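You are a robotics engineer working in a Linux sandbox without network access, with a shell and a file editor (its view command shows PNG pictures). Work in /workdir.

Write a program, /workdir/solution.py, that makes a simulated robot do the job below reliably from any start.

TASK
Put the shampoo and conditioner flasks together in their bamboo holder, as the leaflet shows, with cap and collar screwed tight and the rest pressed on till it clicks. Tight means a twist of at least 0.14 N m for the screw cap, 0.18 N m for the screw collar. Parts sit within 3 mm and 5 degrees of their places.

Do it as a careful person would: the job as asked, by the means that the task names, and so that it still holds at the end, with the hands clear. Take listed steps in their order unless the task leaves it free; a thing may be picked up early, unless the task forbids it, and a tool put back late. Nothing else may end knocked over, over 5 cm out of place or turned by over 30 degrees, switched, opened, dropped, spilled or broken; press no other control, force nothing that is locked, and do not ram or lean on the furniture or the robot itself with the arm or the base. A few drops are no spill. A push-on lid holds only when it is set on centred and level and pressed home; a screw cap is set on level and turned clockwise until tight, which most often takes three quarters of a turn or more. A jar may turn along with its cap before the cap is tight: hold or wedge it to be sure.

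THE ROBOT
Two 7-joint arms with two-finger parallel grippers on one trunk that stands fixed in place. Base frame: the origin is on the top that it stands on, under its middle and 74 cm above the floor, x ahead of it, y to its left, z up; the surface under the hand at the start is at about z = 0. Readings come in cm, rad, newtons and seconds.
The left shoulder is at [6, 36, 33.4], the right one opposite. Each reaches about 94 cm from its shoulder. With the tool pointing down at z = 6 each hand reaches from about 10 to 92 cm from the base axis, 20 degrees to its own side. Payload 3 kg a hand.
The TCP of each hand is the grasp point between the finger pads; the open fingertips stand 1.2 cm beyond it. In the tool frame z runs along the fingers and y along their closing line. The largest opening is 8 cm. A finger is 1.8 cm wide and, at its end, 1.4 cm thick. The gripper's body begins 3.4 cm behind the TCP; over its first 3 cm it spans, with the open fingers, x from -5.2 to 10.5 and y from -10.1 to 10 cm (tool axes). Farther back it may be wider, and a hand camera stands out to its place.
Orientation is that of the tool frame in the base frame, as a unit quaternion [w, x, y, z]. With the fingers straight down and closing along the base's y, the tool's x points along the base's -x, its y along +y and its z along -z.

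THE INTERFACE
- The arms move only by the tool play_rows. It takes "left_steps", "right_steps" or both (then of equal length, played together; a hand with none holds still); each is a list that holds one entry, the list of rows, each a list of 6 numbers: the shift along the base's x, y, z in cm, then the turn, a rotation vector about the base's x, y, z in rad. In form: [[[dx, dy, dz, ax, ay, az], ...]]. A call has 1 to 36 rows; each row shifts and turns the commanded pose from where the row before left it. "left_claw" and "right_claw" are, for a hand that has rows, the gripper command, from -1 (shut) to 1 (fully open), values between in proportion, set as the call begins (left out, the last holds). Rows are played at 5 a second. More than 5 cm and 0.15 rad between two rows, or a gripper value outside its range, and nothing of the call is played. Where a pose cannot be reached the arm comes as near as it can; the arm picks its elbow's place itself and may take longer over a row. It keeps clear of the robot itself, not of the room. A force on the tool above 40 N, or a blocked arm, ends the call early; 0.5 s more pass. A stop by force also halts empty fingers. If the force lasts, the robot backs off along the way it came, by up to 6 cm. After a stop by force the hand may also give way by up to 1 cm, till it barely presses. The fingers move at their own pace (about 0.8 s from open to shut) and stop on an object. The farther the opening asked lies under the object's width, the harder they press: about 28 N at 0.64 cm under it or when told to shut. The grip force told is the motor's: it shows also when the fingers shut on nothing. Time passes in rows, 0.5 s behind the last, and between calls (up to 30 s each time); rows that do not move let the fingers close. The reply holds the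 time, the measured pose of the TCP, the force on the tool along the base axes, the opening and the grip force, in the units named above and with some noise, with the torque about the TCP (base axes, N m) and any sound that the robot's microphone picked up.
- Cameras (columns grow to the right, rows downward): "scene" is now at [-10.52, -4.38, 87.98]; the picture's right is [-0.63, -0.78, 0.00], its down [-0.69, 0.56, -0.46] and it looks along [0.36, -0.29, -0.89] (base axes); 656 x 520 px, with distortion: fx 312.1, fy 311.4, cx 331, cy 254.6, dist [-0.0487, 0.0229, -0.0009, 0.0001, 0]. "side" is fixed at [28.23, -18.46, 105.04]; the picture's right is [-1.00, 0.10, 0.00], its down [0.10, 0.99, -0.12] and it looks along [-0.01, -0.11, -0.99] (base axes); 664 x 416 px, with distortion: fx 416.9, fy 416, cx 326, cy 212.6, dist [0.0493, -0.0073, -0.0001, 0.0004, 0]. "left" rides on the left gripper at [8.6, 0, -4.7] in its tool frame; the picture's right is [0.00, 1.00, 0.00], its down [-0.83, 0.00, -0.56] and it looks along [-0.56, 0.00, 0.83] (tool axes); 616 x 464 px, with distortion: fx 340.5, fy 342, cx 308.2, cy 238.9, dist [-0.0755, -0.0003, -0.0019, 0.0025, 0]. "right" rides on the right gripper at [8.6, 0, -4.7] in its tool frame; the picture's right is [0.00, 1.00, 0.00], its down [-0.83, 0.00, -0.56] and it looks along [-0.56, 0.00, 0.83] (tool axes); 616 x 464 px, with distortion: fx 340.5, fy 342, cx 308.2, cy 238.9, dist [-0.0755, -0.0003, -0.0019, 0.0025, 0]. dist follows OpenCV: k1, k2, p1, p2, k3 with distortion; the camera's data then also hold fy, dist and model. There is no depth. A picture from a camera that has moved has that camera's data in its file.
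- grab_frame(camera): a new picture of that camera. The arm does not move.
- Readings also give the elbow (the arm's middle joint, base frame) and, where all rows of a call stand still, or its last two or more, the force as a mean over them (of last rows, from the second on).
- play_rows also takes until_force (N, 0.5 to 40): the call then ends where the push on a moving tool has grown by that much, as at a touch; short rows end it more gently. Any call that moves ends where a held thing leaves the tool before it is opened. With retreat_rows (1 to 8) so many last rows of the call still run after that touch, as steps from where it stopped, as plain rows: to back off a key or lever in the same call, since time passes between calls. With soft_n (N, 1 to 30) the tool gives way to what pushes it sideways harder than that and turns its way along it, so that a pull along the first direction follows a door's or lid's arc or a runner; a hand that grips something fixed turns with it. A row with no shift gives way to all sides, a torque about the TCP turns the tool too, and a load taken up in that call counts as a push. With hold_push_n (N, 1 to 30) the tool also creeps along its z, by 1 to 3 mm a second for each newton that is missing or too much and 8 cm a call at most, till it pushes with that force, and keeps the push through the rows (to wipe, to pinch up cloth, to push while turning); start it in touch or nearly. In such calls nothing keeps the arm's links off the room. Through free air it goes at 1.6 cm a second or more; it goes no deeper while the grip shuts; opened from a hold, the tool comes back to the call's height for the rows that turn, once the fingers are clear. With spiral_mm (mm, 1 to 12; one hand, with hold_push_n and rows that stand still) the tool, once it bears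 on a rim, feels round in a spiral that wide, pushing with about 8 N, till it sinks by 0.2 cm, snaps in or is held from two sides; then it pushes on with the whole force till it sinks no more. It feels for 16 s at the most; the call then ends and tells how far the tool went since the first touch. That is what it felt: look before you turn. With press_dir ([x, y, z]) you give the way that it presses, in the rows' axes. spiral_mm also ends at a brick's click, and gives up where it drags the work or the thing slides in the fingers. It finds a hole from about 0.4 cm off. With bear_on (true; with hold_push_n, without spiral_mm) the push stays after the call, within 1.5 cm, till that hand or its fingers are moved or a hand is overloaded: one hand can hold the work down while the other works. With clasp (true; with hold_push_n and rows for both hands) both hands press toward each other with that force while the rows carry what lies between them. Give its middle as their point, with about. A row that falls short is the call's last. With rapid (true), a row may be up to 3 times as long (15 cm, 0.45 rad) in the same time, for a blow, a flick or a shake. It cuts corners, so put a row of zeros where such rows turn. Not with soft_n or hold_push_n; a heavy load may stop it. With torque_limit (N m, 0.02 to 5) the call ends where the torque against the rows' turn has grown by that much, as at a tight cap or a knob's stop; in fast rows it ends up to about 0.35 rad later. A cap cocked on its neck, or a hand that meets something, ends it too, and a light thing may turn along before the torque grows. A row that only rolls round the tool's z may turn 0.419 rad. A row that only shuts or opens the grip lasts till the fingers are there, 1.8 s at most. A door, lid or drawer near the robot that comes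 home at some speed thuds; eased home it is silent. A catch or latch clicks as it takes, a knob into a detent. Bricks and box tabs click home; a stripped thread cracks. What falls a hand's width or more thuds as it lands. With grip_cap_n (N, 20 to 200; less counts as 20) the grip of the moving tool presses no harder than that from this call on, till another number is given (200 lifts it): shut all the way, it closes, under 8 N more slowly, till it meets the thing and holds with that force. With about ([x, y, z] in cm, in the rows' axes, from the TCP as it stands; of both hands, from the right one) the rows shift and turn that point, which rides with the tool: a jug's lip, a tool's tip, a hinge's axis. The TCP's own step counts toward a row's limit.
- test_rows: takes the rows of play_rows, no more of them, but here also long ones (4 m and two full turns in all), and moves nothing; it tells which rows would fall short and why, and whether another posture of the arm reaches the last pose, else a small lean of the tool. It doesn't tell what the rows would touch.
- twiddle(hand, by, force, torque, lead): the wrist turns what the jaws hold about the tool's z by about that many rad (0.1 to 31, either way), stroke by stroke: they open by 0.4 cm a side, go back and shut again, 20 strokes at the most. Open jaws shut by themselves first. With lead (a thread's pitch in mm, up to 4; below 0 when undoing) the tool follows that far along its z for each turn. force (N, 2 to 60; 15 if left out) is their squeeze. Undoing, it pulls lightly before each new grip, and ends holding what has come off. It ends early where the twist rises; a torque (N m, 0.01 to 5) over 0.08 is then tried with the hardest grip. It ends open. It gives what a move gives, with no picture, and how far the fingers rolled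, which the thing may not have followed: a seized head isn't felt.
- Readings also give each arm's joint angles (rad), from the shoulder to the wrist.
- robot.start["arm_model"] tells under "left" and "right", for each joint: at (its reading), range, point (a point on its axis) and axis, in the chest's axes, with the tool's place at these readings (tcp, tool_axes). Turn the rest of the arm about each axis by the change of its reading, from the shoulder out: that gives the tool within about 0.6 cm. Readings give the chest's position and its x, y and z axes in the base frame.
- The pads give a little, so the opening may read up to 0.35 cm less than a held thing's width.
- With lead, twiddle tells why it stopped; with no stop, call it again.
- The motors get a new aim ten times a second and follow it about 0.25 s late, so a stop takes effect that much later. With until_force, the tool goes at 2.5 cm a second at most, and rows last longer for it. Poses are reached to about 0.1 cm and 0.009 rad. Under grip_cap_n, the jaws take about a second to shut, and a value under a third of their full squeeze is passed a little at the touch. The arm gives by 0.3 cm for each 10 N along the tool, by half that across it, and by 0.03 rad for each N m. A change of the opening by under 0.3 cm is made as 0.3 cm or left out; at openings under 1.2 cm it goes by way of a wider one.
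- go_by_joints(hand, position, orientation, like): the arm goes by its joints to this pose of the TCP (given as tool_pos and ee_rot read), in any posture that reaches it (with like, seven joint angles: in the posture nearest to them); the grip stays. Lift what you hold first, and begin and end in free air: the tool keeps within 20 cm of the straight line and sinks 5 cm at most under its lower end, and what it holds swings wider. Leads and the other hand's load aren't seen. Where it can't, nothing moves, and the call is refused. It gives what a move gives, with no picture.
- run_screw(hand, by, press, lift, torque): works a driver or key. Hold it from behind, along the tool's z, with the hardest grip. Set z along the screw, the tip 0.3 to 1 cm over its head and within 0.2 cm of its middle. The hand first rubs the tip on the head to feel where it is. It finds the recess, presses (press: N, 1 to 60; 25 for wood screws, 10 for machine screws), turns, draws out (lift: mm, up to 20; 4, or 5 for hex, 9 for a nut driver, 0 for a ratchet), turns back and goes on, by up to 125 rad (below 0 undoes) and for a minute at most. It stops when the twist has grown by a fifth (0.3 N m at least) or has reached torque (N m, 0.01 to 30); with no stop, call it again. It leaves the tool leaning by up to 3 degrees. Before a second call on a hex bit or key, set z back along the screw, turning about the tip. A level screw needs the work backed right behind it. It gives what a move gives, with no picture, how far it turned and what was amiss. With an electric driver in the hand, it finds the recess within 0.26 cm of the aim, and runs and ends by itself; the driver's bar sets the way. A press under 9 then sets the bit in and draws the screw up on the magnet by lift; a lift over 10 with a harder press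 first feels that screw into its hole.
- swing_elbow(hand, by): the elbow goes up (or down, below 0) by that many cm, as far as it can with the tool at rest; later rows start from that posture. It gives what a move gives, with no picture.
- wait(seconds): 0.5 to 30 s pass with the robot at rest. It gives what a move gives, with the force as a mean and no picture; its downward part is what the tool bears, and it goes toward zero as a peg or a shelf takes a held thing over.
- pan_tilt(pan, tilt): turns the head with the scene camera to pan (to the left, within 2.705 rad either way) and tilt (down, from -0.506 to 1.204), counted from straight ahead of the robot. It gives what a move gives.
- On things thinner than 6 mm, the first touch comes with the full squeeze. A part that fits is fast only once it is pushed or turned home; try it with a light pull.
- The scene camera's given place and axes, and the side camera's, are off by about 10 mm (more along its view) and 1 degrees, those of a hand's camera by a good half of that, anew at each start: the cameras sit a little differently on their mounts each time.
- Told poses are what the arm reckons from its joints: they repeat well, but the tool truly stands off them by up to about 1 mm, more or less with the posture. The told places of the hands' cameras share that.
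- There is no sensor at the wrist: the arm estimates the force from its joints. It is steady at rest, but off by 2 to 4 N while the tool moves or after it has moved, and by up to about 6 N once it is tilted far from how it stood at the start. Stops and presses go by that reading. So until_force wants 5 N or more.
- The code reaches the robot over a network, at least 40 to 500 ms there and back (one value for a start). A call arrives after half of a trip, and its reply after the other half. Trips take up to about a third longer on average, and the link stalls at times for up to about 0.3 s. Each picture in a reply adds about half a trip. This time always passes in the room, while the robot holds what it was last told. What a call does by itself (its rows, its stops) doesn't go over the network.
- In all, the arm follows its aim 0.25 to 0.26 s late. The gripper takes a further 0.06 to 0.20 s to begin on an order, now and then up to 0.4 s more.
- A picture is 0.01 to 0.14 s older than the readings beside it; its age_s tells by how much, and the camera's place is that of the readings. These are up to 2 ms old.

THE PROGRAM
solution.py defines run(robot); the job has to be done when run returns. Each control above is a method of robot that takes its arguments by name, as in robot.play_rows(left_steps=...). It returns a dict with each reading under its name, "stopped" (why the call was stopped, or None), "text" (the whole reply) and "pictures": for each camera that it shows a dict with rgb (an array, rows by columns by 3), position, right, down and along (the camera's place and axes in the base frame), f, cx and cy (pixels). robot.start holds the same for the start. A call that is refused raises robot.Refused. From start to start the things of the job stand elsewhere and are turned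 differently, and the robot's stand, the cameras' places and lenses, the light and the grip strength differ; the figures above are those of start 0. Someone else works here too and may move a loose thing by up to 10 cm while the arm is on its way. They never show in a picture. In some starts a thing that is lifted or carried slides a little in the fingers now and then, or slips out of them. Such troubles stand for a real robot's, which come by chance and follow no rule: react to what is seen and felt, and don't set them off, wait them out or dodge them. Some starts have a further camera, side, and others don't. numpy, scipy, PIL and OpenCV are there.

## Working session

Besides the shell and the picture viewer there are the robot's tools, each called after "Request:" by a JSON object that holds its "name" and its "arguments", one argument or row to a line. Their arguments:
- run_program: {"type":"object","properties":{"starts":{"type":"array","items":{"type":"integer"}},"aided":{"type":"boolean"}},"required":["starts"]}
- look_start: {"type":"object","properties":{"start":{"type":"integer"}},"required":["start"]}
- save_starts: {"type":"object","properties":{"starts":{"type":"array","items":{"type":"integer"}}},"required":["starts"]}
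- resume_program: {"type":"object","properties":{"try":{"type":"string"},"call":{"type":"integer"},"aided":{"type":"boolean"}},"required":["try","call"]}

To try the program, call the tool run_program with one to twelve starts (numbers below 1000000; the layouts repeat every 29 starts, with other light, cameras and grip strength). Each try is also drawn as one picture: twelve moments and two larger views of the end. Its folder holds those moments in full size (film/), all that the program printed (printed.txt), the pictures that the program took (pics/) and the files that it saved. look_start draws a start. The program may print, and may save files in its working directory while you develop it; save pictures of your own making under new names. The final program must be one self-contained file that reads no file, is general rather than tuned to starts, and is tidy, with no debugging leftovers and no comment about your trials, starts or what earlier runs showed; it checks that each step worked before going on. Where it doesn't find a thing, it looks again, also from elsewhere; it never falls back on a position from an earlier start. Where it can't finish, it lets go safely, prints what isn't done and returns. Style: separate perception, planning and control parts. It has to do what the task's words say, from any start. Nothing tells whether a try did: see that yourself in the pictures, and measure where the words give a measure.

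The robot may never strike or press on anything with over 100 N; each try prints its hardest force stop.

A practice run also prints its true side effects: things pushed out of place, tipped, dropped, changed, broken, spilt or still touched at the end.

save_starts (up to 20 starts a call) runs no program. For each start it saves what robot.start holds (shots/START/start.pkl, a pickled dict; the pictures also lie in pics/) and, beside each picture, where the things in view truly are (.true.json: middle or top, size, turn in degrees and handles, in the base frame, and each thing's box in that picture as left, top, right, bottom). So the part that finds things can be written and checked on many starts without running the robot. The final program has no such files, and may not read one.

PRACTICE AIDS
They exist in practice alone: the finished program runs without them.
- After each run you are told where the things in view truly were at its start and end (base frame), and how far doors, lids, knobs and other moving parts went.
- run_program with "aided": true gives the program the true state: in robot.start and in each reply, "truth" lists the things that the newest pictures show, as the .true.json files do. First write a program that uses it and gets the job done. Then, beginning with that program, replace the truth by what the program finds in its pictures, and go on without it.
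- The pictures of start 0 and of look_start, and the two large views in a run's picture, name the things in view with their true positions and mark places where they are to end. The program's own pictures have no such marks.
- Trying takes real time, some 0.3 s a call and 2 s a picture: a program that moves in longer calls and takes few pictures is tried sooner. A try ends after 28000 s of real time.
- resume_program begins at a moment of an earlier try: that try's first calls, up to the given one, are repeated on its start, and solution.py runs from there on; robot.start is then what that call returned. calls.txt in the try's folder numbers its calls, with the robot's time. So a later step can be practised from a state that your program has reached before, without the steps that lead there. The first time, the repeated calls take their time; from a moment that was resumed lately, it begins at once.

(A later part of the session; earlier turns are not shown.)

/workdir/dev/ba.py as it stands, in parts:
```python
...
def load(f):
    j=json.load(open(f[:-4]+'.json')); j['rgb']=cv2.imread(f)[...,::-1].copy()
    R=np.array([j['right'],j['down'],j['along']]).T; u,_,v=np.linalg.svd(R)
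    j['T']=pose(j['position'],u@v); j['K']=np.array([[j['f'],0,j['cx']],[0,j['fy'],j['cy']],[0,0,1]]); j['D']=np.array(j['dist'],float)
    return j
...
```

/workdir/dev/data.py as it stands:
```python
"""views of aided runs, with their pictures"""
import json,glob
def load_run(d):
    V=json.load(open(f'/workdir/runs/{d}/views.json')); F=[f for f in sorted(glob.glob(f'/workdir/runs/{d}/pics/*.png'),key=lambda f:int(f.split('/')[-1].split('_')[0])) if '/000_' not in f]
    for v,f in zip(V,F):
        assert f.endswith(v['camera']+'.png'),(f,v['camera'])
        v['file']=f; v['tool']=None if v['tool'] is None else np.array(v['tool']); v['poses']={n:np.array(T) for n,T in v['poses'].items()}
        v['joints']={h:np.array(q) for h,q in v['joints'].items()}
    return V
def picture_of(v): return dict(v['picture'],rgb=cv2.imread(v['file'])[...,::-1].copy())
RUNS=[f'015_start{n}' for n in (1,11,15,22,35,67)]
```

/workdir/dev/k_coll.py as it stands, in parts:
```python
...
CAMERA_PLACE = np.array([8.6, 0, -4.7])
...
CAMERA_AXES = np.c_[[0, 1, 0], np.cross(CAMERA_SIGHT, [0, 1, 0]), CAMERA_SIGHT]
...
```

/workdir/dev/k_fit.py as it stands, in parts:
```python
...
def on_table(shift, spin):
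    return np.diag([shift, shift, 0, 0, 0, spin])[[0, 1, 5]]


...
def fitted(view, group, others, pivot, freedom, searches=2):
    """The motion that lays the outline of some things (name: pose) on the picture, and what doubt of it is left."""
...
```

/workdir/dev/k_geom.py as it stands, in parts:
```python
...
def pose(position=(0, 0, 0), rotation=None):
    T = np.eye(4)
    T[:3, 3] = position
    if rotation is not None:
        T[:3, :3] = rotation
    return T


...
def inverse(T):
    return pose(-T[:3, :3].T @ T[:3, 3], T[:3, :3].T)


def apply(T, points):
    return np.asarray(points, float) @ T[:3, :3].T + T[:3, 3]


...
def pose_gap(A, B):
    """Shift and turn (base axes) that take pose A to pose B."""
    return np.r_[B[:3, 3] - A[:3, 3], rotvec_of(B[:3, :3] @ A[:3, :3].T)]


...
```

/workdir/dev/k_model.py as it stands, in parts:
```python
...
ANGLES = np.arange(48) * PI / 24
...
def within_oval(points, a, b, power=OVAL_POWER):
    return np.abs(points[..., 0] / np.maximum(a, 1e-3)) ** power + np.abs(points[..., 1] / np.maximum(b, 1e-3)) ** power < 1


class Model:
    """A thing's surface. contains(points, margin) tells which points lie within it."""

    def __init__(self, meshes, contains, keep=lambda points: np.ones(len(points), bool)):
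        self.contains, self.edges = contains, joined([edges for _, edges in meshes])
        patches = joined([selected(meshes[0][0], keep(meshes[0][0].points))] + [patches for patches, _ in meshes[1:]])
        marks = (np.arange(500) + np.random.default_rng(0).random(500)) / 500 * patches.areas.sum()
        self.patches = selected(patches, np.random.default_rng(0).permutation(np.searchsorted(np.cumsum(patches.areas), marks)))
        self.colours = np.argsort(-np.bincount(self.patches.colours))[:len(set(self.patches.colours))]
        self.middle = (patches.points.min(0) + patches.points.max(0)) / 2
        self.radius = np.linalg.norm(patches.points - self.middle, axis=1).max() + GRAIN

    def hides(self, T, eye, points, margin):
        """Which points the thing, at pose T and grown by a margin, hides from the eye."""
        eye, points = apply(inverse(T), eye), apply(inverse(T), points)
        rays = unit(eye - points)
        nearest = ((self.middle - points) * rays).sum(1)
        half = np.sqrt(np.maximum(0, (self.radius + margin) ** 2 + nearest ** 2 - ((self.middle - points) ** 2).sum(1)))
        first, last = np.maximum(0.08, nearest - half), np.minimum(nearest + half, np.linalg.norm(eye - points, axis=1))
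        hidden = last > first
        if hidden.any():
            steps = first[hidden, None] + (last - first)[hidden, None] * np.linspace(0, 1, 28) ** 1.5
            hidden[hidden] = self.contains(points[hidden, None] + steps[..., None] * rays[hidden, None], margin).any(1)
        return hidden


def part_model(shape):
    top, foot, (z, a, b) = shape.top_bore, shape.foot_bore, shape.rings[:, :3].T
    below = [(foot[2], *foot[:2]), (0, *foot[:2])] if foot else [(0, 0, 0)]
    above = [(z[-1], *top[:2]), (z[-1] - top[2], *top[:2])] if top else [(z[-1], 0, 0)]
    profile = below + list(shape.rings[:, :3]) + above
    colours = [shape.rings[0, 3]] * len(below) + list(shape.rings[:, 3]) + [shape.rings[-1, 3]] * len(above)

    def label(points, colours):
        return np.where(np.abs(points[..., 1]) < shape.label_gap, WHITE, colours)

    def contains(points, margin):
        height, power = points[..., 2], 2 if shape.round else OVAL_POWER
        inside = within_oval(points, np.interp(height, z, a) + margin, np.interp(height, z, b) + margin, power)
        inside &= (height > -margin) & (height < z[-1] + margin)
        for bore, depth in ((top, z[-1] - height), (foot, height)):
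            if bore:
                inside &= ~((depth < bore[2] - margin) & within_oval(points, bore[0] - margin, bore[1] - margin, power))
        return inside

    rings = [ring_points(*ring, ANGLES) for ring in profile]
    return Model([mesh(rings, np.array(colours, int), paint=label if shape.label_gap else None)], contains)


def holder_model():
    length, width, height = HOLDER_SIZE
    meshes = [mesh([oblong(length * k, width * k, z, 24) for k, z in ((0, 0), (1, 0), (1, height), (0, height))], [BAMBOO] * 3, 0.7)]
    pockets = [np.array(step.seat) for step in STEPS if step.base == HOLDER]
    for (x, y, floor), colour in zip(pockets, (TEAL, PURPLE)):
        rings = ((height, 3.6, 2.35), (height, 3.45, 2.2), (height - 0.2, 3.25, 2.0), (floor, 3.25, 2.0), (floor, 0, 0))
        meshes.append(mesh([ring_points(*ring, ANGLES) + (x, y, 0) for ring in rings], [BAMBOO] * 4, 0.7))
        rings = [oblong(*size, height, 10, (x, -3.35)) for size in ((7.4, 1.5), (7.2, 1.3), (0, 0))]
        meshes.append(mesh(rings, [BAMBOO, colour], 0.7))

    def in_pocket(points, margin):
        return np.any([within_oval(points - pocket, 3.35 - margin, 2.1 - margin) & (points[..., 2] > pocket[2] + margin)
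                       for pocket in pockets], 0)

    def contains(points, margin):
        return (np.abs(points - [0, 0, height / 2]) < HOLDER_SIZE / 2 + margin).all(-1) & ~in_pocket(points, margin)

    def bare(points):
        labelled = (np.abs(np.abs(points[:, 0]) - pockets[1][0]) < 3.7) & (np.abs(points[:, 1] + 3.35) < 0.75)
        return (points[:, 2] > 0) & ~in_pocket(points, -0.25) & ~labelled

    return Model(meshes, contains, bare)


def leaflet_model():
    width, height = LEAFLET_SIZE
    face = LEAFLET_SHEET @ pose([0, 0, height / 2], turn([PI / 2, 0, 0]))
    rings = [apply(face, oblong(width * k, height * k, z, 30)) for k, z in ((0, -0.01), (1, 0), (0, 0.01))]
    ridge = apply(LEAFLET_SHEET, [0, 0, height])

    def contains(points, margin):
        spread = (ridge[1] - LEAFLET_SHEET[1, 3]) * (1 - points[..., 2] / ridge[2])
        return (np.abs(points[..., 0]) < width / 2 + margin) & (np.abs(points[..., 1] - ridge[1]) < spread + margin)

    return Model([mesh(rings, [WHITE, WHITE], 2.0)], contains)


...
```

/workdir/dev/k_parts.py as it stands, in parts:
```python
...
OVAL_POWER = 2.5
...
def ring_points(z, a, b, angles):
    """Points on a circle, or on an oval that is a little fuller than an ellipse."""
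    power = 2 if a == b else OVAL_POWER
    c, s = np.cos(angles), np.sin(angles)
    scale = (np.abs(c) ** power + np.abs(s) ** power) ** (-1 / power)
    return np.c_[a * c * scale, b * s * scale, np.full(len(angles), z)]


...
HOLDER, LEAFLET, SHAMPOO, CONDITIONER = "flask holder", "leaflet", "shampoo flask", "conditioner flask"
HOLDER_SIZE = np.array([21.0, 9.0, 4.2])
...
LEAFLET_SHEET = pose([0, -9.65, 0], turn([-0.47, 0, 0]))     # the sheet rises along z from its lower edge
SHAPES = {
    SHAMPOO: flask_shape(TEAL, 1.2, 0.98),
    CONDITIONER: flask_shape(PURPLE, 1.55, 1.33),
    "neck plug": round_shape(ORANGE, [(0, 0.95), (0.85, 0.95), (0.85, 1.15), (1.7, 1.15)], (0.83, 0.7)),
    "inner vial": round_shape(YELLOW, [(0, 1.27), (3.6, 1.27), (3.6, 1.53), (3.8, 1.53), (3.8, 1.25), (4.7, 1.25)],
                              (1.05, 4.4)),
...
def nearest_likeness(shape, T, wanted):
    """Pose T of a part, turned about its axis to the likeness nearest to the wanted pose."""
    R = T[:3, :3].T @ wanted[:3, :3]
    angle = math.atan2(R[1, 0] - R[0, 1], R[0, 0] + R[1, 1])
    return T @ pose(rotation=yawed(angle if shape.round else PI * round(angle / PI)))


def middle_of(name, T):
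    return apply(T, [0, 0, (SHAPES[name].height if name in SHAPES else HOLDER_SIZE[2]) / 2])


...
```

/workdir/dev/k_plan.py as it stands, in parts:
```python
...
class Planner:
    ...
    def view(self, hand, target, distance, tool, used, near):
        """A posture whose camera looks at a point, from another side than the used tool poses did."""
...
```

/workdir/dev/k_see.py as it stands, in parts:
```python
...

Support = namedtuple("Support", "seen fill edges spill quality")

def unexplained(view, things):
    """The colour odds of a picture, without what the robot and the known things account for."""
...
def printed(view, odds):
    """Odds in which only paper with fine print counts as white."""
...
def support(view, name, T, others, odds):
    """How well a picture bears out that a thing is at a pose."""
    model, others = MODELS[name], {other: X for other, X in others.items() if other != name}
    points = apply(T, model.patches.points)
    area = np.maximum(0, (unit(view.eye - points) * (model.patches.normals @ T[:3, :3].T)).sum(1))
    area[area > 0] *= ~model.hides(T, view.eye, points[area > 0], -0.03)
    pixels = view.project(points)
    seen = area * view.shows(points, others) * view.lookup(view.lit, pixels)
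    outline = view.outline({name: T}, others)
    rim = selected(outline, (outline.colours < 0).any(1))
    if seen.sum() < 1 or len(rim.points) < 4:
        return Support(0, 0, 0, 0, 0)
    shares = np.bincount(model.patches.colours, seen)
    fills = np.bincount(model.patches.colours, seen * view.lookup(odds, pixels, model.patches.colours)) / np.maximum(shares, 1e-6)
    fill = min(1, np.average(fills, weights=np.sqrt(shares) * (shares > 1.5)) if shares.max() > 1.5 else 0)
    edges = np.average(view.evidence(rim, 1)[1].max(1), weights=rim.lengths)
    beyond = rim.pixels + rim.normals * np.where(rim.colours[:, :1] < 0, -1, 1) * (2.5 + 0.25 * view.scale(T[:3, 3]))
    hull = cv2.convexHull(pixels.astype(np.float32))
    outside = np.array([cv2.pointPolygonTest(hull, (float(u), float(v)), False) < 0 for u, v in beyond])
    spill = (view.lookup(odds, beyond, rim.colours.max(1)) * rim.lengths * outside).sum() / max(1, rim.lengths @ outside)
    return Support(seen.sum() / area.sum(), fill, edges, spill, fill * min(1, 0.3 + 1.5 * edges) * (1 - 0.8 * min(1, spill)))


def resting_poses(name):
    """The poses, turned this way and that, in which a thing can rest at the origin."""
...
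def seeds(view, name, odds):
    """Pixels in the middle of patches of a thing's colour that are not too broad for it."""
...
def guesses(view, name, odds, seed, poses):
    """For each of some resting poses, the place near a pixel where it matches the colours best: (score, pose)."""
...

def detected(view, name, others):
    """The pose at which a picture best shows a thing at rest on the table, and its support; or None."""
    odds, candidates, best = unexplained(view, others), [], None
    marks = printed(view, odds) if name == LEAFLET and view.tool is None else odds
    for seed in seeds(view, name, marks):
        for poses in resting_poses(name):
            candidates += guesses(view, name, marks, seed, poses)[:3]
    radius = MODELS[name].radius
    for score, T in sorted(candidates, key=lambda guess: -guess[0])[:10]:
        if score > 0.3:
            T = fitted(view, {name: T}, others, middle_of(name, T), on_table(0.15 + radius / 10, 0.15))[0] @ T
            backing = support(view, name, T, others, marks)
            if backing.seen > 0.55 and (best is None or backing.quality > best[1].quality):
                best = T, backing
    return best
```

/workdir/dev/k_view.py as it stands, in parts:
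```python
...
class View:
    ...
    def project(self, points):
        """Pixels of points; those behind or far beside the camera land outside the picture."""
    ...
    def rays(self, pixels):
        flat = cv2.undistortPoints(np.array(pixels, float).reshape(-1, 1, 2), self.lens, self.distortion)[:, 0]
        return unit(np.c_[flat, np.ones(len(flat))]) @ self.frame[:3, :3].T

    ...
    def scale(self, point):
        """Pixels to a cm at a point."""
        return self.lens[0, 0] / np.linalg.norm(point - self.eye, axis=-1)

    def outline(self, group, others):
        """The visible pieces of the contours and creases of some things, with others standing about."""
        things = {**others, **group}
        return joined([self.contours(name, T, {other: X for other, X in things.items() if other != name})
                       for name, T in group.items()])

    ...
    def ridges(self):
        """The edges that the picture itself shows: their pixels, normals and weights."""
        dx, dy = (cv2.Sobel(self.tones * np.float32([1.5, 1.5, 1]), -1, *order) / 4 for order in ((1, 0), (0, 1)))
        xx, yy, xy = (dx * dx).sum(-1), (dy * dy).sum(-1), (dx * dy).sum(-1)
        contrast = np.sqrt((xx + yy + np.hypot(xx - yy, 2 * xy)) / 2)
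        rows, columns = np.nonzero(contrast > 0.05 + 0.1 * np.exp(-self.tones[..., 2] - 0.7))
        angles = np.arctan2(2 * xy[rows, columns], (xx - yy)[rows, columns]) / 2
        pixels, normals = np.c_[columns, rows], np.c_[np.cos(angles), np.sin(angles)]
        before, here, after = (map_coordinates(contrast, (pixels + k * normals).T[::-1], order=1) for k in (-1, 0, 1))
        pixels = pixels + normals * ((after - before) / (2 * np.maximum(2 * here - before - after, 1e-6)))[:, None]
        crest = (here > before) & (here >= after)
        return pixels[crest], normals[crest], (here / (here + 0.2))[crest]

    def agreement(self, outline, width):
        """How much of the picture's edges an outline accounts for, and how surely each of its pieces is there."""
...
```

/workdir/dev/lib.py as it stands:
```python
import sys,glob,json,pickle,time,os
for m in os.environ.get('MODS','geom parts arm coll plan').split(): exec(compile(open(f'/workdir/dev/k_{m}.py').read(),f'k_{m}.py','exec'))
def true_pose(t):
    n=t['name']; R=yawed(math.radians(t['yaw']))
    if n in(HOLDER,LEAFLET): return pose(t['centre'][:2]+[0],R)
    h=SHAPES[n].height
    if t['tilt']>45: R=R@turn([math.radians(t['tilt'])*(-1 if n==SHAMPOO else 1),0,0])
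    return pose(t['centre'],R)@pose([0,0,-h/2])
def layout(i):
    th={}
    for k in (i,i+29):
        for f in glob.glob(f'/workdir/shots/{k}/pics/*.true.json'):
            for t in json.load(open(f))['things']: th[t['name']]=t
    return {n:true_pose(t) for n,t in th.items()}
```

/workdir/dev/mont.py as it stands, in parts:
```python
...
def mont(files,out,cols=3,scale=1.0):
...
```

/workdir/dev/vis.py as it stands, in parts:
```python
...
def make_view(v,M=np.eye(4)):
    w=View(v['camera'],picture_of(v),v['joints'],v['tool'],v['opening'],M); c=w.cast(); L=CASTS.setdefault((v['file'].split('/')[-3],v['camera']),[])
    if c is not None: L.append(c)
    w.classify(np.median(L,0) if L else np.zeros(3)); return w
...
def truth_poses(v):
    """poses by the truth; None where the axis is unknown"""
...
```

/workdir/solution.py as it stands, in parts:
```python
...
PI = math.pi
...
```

View /tmp/m1.png

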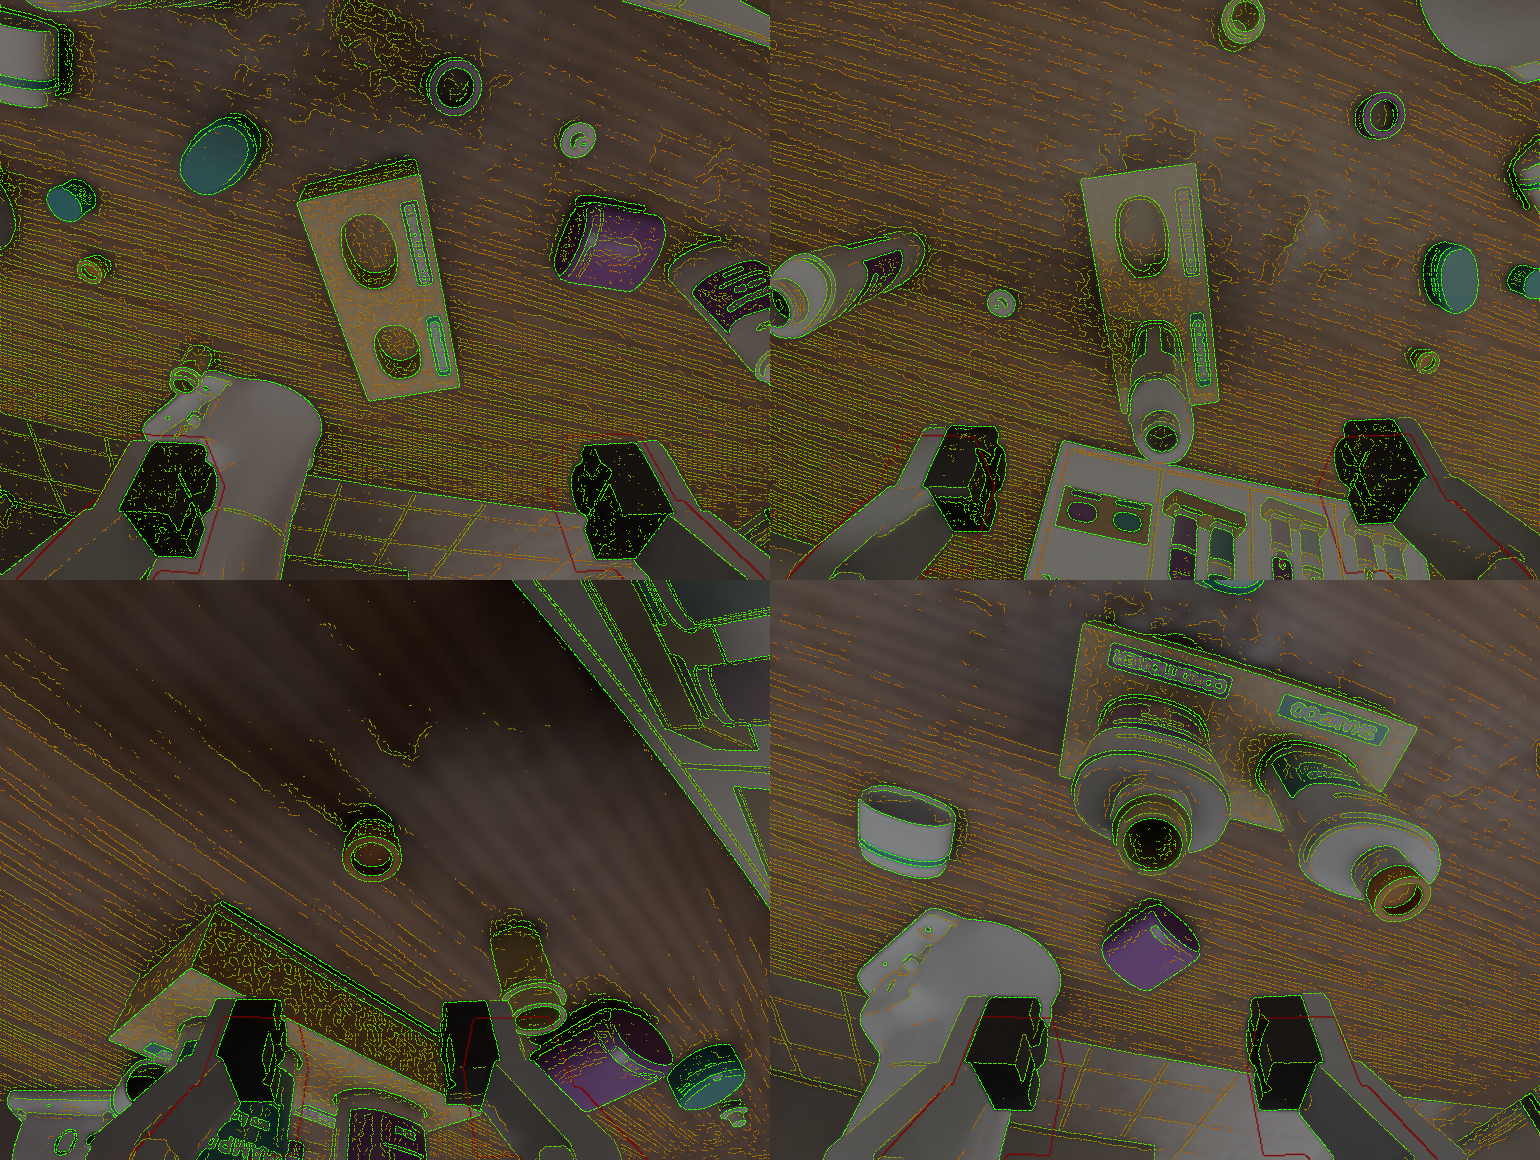

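```bash
cd /workdir && python3 - <<'EOF'
p='dev/k_view.py'; s=open(p).read()
s=s.replace("contrast > 0.05 + 0.1 * np.exp(-self.tones[..., 2] - 0.7))","contrast > 0.09 + 0.1 * np.exp(-self.tones[..., 2] - 0.7))")
s=s.replace("(here / (here + 0.2))[crest]","(here ** 2 / (here ** 2 + 0.06))[crest]")
open(p,'w').write(s)
p='dev/k_see.py'; s=open(p).read()
s=s.replace('Support = namedtuple("Support", "seen fill edges spill quality")','Support = namedtuple("Support", "seen fill edges spill found accounted unfound quality")')
s=s.replace("return Support(0, 0, 0, 0, 0)","return Support(0, 0, 0, 0, 0,0,0,0)")
s=s.replace("    return Support(seen.sum() / area.sum(), fill, edges, spill, fill","""    accounted, found = view.agreement(outline, 0.6 + 0.025 * view.scale(T[:3, 3]))
    girth = 2 * PI * model.radius * view.scale(apply(T, model.middle))
    onrim = (outline.colours < 0).any(1)
    return Support(seen.sum() / area.sum(), fill, edges, spill, np.average(found[onrim], weights=rim.lengths), accounted / girth, outline.lengths @ (1 - found) / girth, fill""")
a=s.index("def detected")
s=s[:a]+'''def rivals(view, name, odds, seed):
    """The likeliest poses of a thing near a pixel, some for each way in which it can rest."""
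    found = []
    for poses in resting_poses(name):
        ranked, kept = guesses(view, name, odds, seed, poses), []
        for score, T in ranked:
            if score > ranked[0][0] - 0.15 and all(np.linalg.norm(pose_gap(T, other)[3:]) > 0.4 for _, other in kept):
                kept.append((score, T))
        found += kept[:4]
    return sorted(found, key=lambda guess: -guess[0])


def detected(view, name, others, log=None):
    """The pose at which a picture best shows a thing at rest on the table, and its support; or None."""
    odds, best = unexplained(view, others), None
    marks = printed(view, odds) if name == LEAFLET and view.tool is None else odds
    places = filter(None, (rivals(view, name, marks, seed) for seed in seeds(view, name, marks)))
    for k,candidates in enumerate(sorted(places, key=lambda candidates: -candidates[0][0])[:4]):
        for score, T in candidates:
            if score > max(0.3, candidates[0][0] - 0.3):
                T = fitted(view, {name: T}, others, middle_of(name, T), on_table(0.15 + MODELS[name].radius / 10, 0.15))[0] @ T
                backing = support(view, name, T, others, marks)
                if log is not None: log.append((k,score,T,tuple(backing)))
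                if backing.seen > 0.55 and (best is None or backing.quality > best[1].quality):
                    best = T, backing
    return best
'''
open(p,'w').write(s)
EOF
cat > dev/t_det2.py <<'EOF'
"""all candidates of discovery from scratch"""
exec(open('/workdir/dev/vis.py').read())
MO=pickle.load(open('/tmp/mounts.pkl','rb')); rows=[]
def same(n,T,X):
    if np.linalg.norm(middle_of(n,T)-middle_of(n,X))>2.5+.2*MODELS[n].radius: return 0
    if n in SHAPES: T=nearest_likeness(SHAPES[n],T,X)
    return 2 if np.linalg.norm(pose_gap(T,X)[3:])<.3 else 1
for d in RUNS[int(sys.argv[1])::2]:
    V=load_run(d); full={}
    for i,v in enumerate(V):
        if (d,v['camera']) not in MO or v['held']: continue
        cal=[c for u in V for a in u['asked'] if a[0]=='calibrate' for c in a[1]]
        sub=[a[1] for a in v['asked'] if a[0]=='review' and a[1] and a[1] not in v['bases']]
        wide=v['call'] in cal or any(a[0]=='discover' for a in v['asked']) or i%4==0
        if not wide and not sub: continue
        w=make_view(v,np.eye(4) if v['call'] in cal else MO[d,v['camera']]); P=truth_poses(v)
        allp={**layout(int(d.split('start')[1])%29),**v['poses'],**P}
        odd=[n for n in v['truth'] if n in MODELS and n not in P]
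        known={n:T for n,T in allp.items() if n in v['bases'] or n==LEAFLET or (not wide and n not in sub)}
        for n in sorted([n for n in MODELS if n not in known],key=lambda n:-MODELS[n].radius):
            L=[]; t=time.time(); r=detected(w,n,known,L); t=time.time()-t
            vis=support(w,n,allp[n],allp,w.odds).seen
            good=[c for c in L if same(n,c[2],allp[n])==2 and c[3][-1]>.5 and c[3][0]>.55]
            if good: known[n]=good[0][2]
            if n not in odd: rows.append((d,i,n,vis,w.scale(middle_of(n,allp[n])),t,[(same(n,c[2],allp[n]),*c) for c in L],n in sub,v['tool'][2,3]))
pickle.dump(rows,open(f'/tmp/det{sys.argv[1]}.pkl','wb'))
EOF
time (python3 dev/t_det2.py 0 & python3 dev/t_det2.py 1; wait)
cat > /tmp/a.py <<'EOF'
import pickle,numpy as np
np.set_printoptions(precision=2,suppress=True,linewidth=190)
R=pickle.load(open('/tmp/det0.pkl','rb'))+pickle.load(open('/tmp/det1.pkl','rb'))
# seen fill edges spill found accounted unfound quality
for n in sorted({r[2] for r in R}):
    A=[r for r in R if r[2]==n and r[3]>.85]; out=[]
    for lam,kq in((0,0),(.15,0),(.3,0),(.15,.5),(.3,.5),(.3,1)):
        f=lambda c:c[4][5]-lam*c[4][6]+kq*c[4][7]
        m=[max([f(c) for c in r[6] if c[0]==2],default=-9)-max([f(c) for c in r[6] if c[0]==1],default=-1) for r in A if any(c[0] for c in r[6])]
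        out.append(f'{sum(x<0 for x in m)}/{np.median(m):.2f}')
    print(f'{n:18}',len(A),'nocand',sum(not any(c[0]==2 for c in r[6]) for r in A),'t',round(np.mean([r[5] for r in R if r[2]==n]),2),out)
    G=np.array([max([c for c in r[6] if c[0]==2],key=lambda c:c[4][5])[4] for r in A if any(c[0]==2 for c in r[6])])
    print('    true p5',np.percentile(G,5,axis=0),'p50',np.median(G,0))
    F=sorted([c[4] for r in R if r[2]==n for c in r[6] if c[0]==0 and c[4][0]>.55],key=lambda b:-b[7]*b[4])[:3]
    for b in F: print('    false  ',np.array(b))
EOF
python3 /tmp/a.py
```

```text
conditioner flask  17 nocand 4 t 0.29 ['0/0.28', '0/0.29', '0/0.31', '0/0.47', '0/0.49', '0/0.58']
    true p5 [0.85 0.76 0.37 0.01 0.52 0.41 0.41 0.56] p50 [0.96 0.87 0.47 0.06 0.64 0.64 0.63 0.79]
    false   [0.63 0.63 0.3  0.01 0.51 0.22 0.63 0.47]
    false   [0.8  0.57 0.31 0.17 0.46 0.26 0.77 0.37]
    false   [0.66 0.4  0.23 0.   0.53 0.28 0.61 0.26]
flask holder       25 nocand 0 t 0.25 ['0/0.62', '0/0.73', '0/0.84', '0/0.89', '0/0.99', '0/1.13']
    true p5 [1.   0.59 0.37 0.   0.39 0.92 0.58 0.57] p50 [1.   0.75 0.46 0.   0.68 1.35 0.91 0.71]
    false   [0.88 0.37 0.37 0.03 0.57 0.41 1.92 0.31]
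    false   [0.58 0.37 0.36 0.04 0.59 0.41 1.23 0.3 ]
    false   [0.97 0.48 0.31 0.12 0.41 0.42 1.87 0.33]
inner vial         61 nocand 2 t 0.29 ['1/0.55', '1/0.59', '1/0.62', '1/0.61', '1/0.65', '1/0.69']
    true p5 [0.87 0.78 0.38 0.   0.65 0.78 0.31 0.69] p50 [1.   0.88 0.44 0.02 0.78 1.06 0.5  0.83]
    false   [0.9  0.73 0.34 0.23 0.53 0.4  0.57 0.48]
    false   [0.9  0.73 0.34 0.23 0.53 0.4  0.58 0.48]
    false   [0.62 0.95 0.31 0.41 0.5  0.13 0.19 0.49]
neck plug          37 nocand 0 t 0.27 ['4/0.38', '4/0.43', '4/0.48', '5/0.48', '5/0.53', '5/0.52']
    true p5 [0.87 0.71 0.49 0.   0.33 0.41 0.21 0.66] p50 [1.   0.93 0.55 0.04 0.69 1.07 0.55 0.89]
    false   [1.   0.91 0.46 0.27 0.34 0.19 1.05 0.71]
    false   [1.   0.83 0.46 0.2  0.35 0.29 0.96 0.69]
    false   [1.   0.87 0.5  0.26 0.34 0.3  1.25 0.69]
nozzle insert      52 nocand 0 t 0.86 ['0/0.19', '0/0.24', '0/0.28', '0/0.24', '0/0.29', '0/0.29']
    true p5 [0.97 0.91 0.47 0.01 0.6  0.74 0.38 0.8 ] p50 [1.   0.99 0.63 0.04 0.74 0.93 0.66 0.95]
    false   [0.63 0.95 0.57 0.15 0.44 0.29 0.95 0.84]
    false   [0.94 0.92 0.42 0.22 0.39 0.35 1.35 0.71]
    false   [0.63 0.93 0.52 0.27 0.37 0.31 1.   0.73]
oval compartment   38 nocand 2 t 0.67 ['1/0.55', '1/0.61', '1/0.69', '1/0.84', '1/0.93', '1/1.12']
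    true p5 [0.86 0.77 0.42 0.   0.42 0.7  0.71 0.7 ] p50 [1.   0.91 0.51 0.01 0.61 1.03 1.03 0.88]
    false   [0.6  1.   0.48 0.32 0.57 0.3  0.39 0.74]
    false   [0.65 0.75 0.42 0.23 0.5  0.23 1.32 0.57]
    false   [0.95 0.65 0.33 0.02 0.52 0.27 0.65 0.51]
screw cap          33 nocand 0 t 0.18 ['30/-0.02', '7/0.07', '4/0.15', '6/0.07', '4/0.15', '4/0.15']
    true p5 [0.91 0.94 0.63 0.   0.44 0.45 0.18 0.94] p50 [1.   0.99 0.75 0.   0.78 0.77 0.3  0.99]
    false   [0.67 1.   0.63 0.14 0.56 0.27 0.35 0.88]
    false   [0.68 1.   0.63 0.14 0.56 0.27 0.35 0.88]
    false   [0.73 0.57 0.77 0.   0.79 0.35 0.19 0.57]
screw collar       32 nocand 7 t 0.34 ['1/0.16', '3/0.15', '7/0.14', '4/0.17', '7/0.16', '6/0.17']
    true p5 [0.83 0.96 0.58 0.   0.47 0.86 0.83 0.95] p50 [0.88 0.98 0.65 0.   0.64 1.2  1.2  0.96]
    false   [0.67 0.98 0.65 0.03 0.64 1.01 0.76 0.96]
    false   [0.67 0.98 0.65 0.03 0.64 1.01 0.76 0.96]
    false   [0.67 0.98 0.65 0.03 0.64 1.01 0.76 0.96]
shampoo flask      17 nocand 2 t 0.29 ['1/0.25', '2/0.28', '2/0.29', '2/0.42', '2/0.43', '2/0.57']
    true p5 [0.85 0.57 0.29 0.02 0.52 0.24 0.42 0.39] p50 [0.98 0.82 0.43 0.05 0.67 0.54 0.57 0.74]
    false   [0.6  0.52 0.29 0.17 0.6  0.25 0.43 0.33]
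    false   [0.62 0.52 0.29 0.15 0.57 0.24 0.44 0.34]
    false   [0.82 0.46 0.41 0.   0.41 0.37 0.77 0.42]
short flask top    53 nocand 0 t 0.25 ['51/-0.15', '49/-0.12', '42/-0.08', '43/-0.10', '39/-0.06', '36/-0.04']
    true p5 [0.92 0.9  0.56 0.   0.3  0.41 0.37 0.88] p50 [0.99 0.96 0.71 0.   0.5  0.6  0.6  0.96]
    false   [0.6  1.   0.68 0.1  0.64 0.2  0.37 0.92]
    false   [0.64 0.92 0.7  0.   0.63 0.25 0.43 0.92]
    false   [0.65 0.91 0.7  0.   0.62 0.24 0.43 0.91]
tall flask top     48 nocand 1 t 0.4 ['25/-0.02', '23/0.00', '20/0.02', '22/0.01', '21/0.02', '21/0.03']
    true p5 [0.88 0.96 0.47 0.   0.45 0.43 0.23 0.9 ] p50 [1.   0.99 0.57 0.   0.68 0.64 0.46 0.98]
    false   [0.56 1.   0.63 0.   0.67 0.45 0.23 1.  ]
    false   [0.55 0.77 0.66 0.   0.79 0.37 0.1  0.76]
    false   [0.7  0.98 0.67 0.01 0.61 0.35 0.5  0.97]
real	3m33.905s
user	6m47.507s
sys	0m0.474s
```

```bash
cd /workdir && cat > dev/t_crop.py <<'EOF'
exec(open('/workdir/dev/vis.py').read())
MO=pickle.load(open('/tmp/mounts.pkl','rb')); S=250
def crop(w,v,n,T,P={}):
    m=middle_of(n,T); p=w.project(m); r=w.scale(m)*MODELS[n].radius*1.1; k=S/2/r; A=np.array([[k,0,S/2-p[0]*k],[0,k,S/2-p[1]*k]])
    im=cv2.warpAffine(cv2.imread(v['file']),A,(S,S),flags=cv2.INTER_CUBIC); im=np.clip(255*(im/max(60,np.percentile(im,99)))**.65,0,255).astype(np.uint8); b=im//2
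    o=w.outline({n:T},P); rp,_,rw=w.ridges
    for q,a in zip(rp@A[:,:2].T+A[:,2],rw):
        if 0<=min(q) and max(q)<S-1: b[int(q[1]+.5),int(q[0]+.5)]=int(90+165*a)
    if len(o.points):
        for q,f in zip(o.pixels@A[:,:2].T+A[:,2],w.agreement(o,.6+.025*w.scale(m))[1]): cv2.circle(b,tuple((q*16).astype(int).tolist()),20,(0,int(255*f),int(255*(1-f))),-1,cv2.LINE_AA,4)
    return np.hstack([im,b])
if __name__=='__main__':
    ims=[]
    for n in sys.argv[1:]:
        got=[]
        for d in RUNS[:5]:
            for i,v in enumerate(load_run(d)):
                P=truth_poses(v)
                if n in P and n!=v['held'] and n not in v['bases'] and (d,v['camera']) in MO and v['tool'][2,3]>8:
                    m=apply(inverse(v['tool']@pose(CAMERA_PLACE,CAMERA_AXES)),middle_of(n,P[n]))
                    if m[2]<26 and abs(m[0]/m[2])<.55 and abs(m[1]/m[2])<.3: got.append((d,v))
        for d,v in got[::max(1,len(got)//6)][:6]:
            w=make_view(v,MO[d,v['camera']]); T=truth_poses(v)[n]; T=fitted(w,{n:T},{},middle_of(n,T),on_table(.15,.02))[0]@T
            ims.append(crop(w,v,n,T))
    mont(ims,'/tmp/m1.png',3,1)
EOF
python3 dev/t_crop.py 'tall flask top' 'short flask top'
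```

```text
(no output)
```

View /tmp/m1.png

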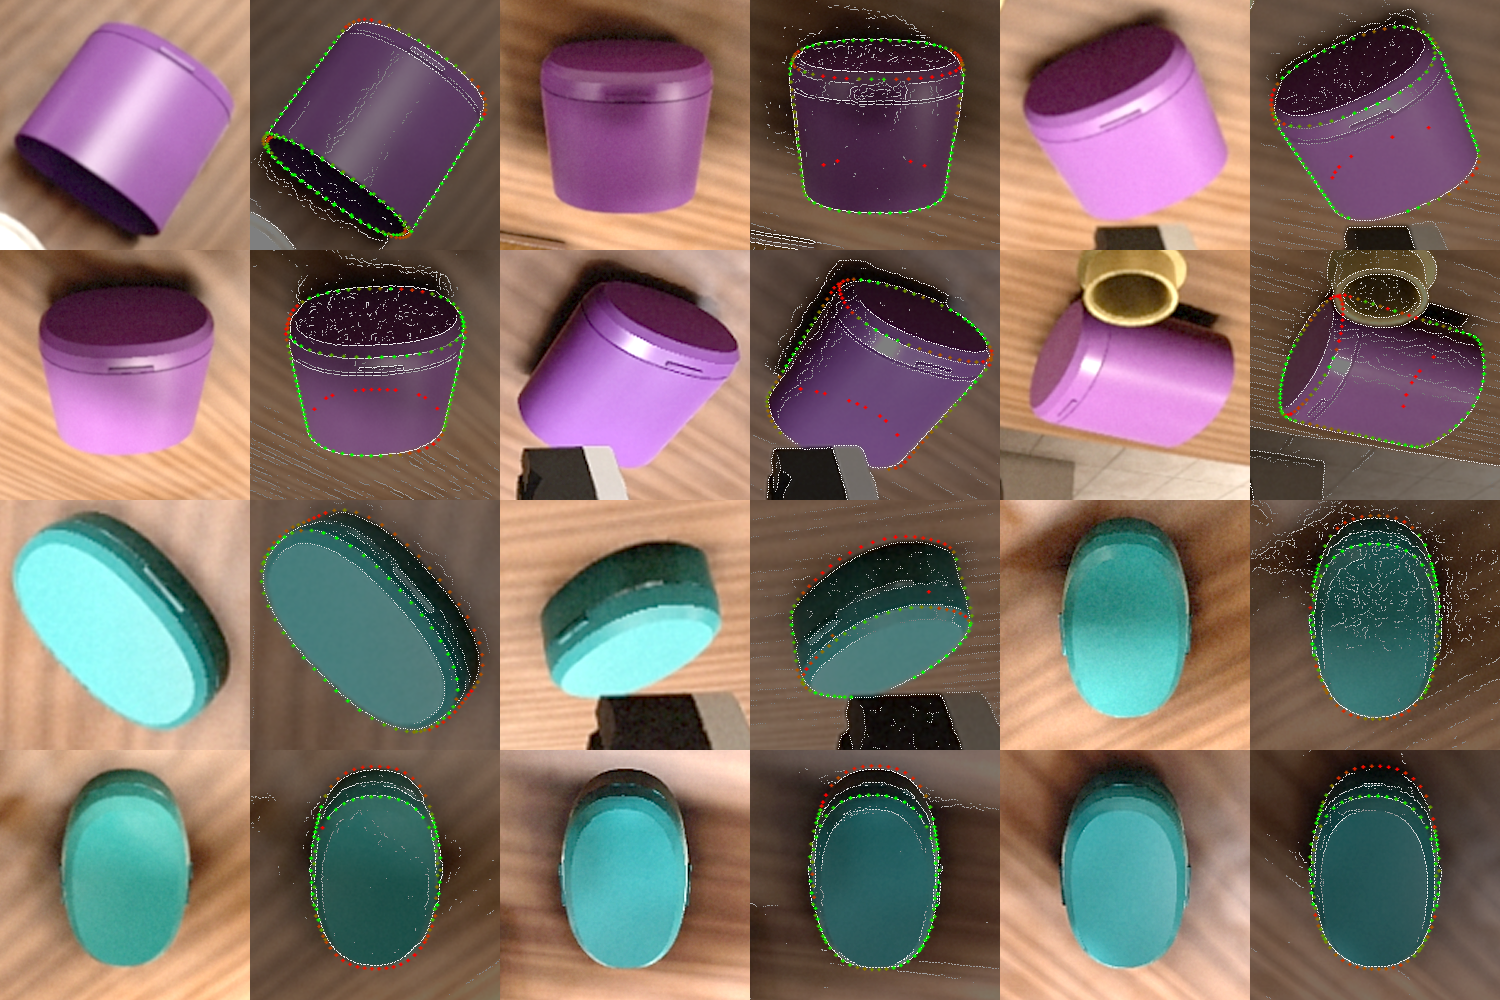

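```bash
cd /workdir && python3 - <<'EOF'
p='dev/k_model.py'; s=open(p).read()
s=s.replace('''    """A thing's surface. contains(points, margin) tells which points lie within it."""

    def __init__(self, meshes, contains, keep''','''    """A thing's surface. meets(rays, margin) tells which rays, each a row of points, pass through it."""

    def __init__(self, meshes, meets, keep''')
s=s.replace("self.contains, self.edges = contains, joined","self.meets, self.edges = meets, joined")
s=s.replace("self.contains(points[hidden, None] + steps[..., None] * rays[hidden, None], margin).any(1)","self.meets(points[hidden, None] + steps[..., None] * rays[hidden, None], margin)")
a=s.index("    def contains(points, margin):\n        height, power"); b=s.index("    rings = [ring_points(*ring, ANGLES) for ring in profile]")
s=s[:a]+'''    def meets(rays, margin):
        height, power = rays[..., 2], 2 if shape.round else OVAL_POWER
        inside = within_oval(rays, np.interp(height, z, a) + margin, np.interp(height, z, b) + margin, power)
        level, hollow = (height > -margin) & (height < z[-1] + margin), np.zeros_like(inside)
        for bore, depth in ((top, z[-1] - height), (foot, height)):
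            if bore:
                hollow |= (depth < bore[2] - margin) & within_oval(rays, bore[0] - margin, bore[1] - margin, power)
        return (level & inside & ~hollow).any(1) | ((level & hollow).any(1) & (level & ~inside).any(1))

'''+s[b:]
s=s.replace("paint=label if shape.label_gap else None)], contains)","paint=label if shape.label_gap else None)], meets)")
s=s.replace('''    def contains(points, margin):
        return (np.abs(points - [0, 0, height / 2]) < HOLDER_SIZE / 2 + margin).all(-1) & ~in_pocket(points, margin)''','''    def meets(rays, margin):
        return ((np.abs(rays - [0, 0, height / 2]) < HOLDER_SIZE / 2 + margin).all(-1) & ~in_pocket(rays, margin)).any(1)''')
s=s.replace("Model(meshes, contains, bare)","Model(meshes, meets, bare)")
s=s.replace('''    def contains(points, margin):
        spread = (ridge[1] - LEAFLET_SHEET[1, 3]) * (1 - points[..., 2] / ridge[2])
        return (np.abs(points[..., 0]) < width / 2 + margin) & (np.abs(points[..., 1] - ridge[1]) < spread + margin)''','''    def meets(rays, margin):
        spread = (ridge[1] - LEAFLET_SHEET[1, 3]) * (1 - rays[..., 2] / ridge[2])
        return ((np.abs(rays[..., 0]) < width / 2 + margin) & (np.abs(rays[..., 1] - ridge[1]) < spread + margin)).any(1)''')
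s=s.replace("2.0)], contains)","2.0)], meets)")
open(p,'w').write(s)
EOF
grep -n contains dev/k_*.py; python3 -c "
import json
for t in json.load(open('/workdir/shots/0/pics/'+[f for f in __import__('os').listdir('/workdir/shots/0/pics') if 'side.true' in f or 'scene.true' in f][0]))['things']: print({k:v for k,v in t.items() if k in('name','size','centre','foot_top_z')})"
python3 dev/t_crop.py 'oval compartment' 'conditioner flask' 'shampoo flask'
```

```text
{'name': 'flask holder', 'centre': [29.8, -22.0, 2.1], 'size': [21.0, 9.0, 4.2], 'foot_top_z': [0.0, 4.2]}
{'name': 'shampoo flask', 'centre': [18.2, -6.6, 7.6], 'size': [6.8, 4.2, 15.1], 'foot_top_z': [0.0, 15.1]}
{'name': 'conditioner flask', 'centre': [44.3, -39.0, 7.6], 'size': [6.8, 4.2, 15.1], 'foot_top_z': [0.0, 15.1]}
{'name': 'inner vial', 'centre': [46.0, -28.6, 2.4], 'size': [3.1, 3.1, 4.7], 'foot_top_z': [0.0, 4.7]}
{'name': 'neck plug', 'centre': [37.7, -10.6, 0.9], 'size': [2.3, 2.3, 1.7], 'foot_top_z': [0.0, 1.7]}
{'name': 'screw cap', 'centre': [13.5, -24.9, 1.2], 'size': [3.0, 3.0, 2.3], 'foot_top_z': [0.0, 2.3]}
{'name': 'oval compartment', 'centre': [7.4, -16.1, 2.1], 'size': [6.8, 4.2, 5.4], 'foot_top_z': [0.0, 4.2]}
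{'name': 'short flask top', 'centre': [11.6, 1.3, 1.2], 'size': [6.8, 4.2, 2.4], 'foot_top_z': [0.0, 2.4]}
{'name': 'nozzle insert', 'centre': [20.3, -31.1, 1.0], 'size': [2.5, 2.5, 2.0], 'foot_top_z': [0.0, 2.0]}
{'name': 'screw collar', 'centre': [45.5, -50.0, 0.9], 'size': [3.7, 3.7, 1.7], 'foot_top_z': [0.0, 1.7]}
{'name': 'tall flask top', 'centre': [29.2, -42.3, 2.1], 'size': [6.8, 4.2, 6.4], 'foot_top_z': [0.0, 4.2]}
{'name': 'leaflet', 'centre': [60.0, -2.0, 13.3], 'size': [42.0, 19.3, 26.5], 'foot_top_z': [0.0, 26.5]}
```

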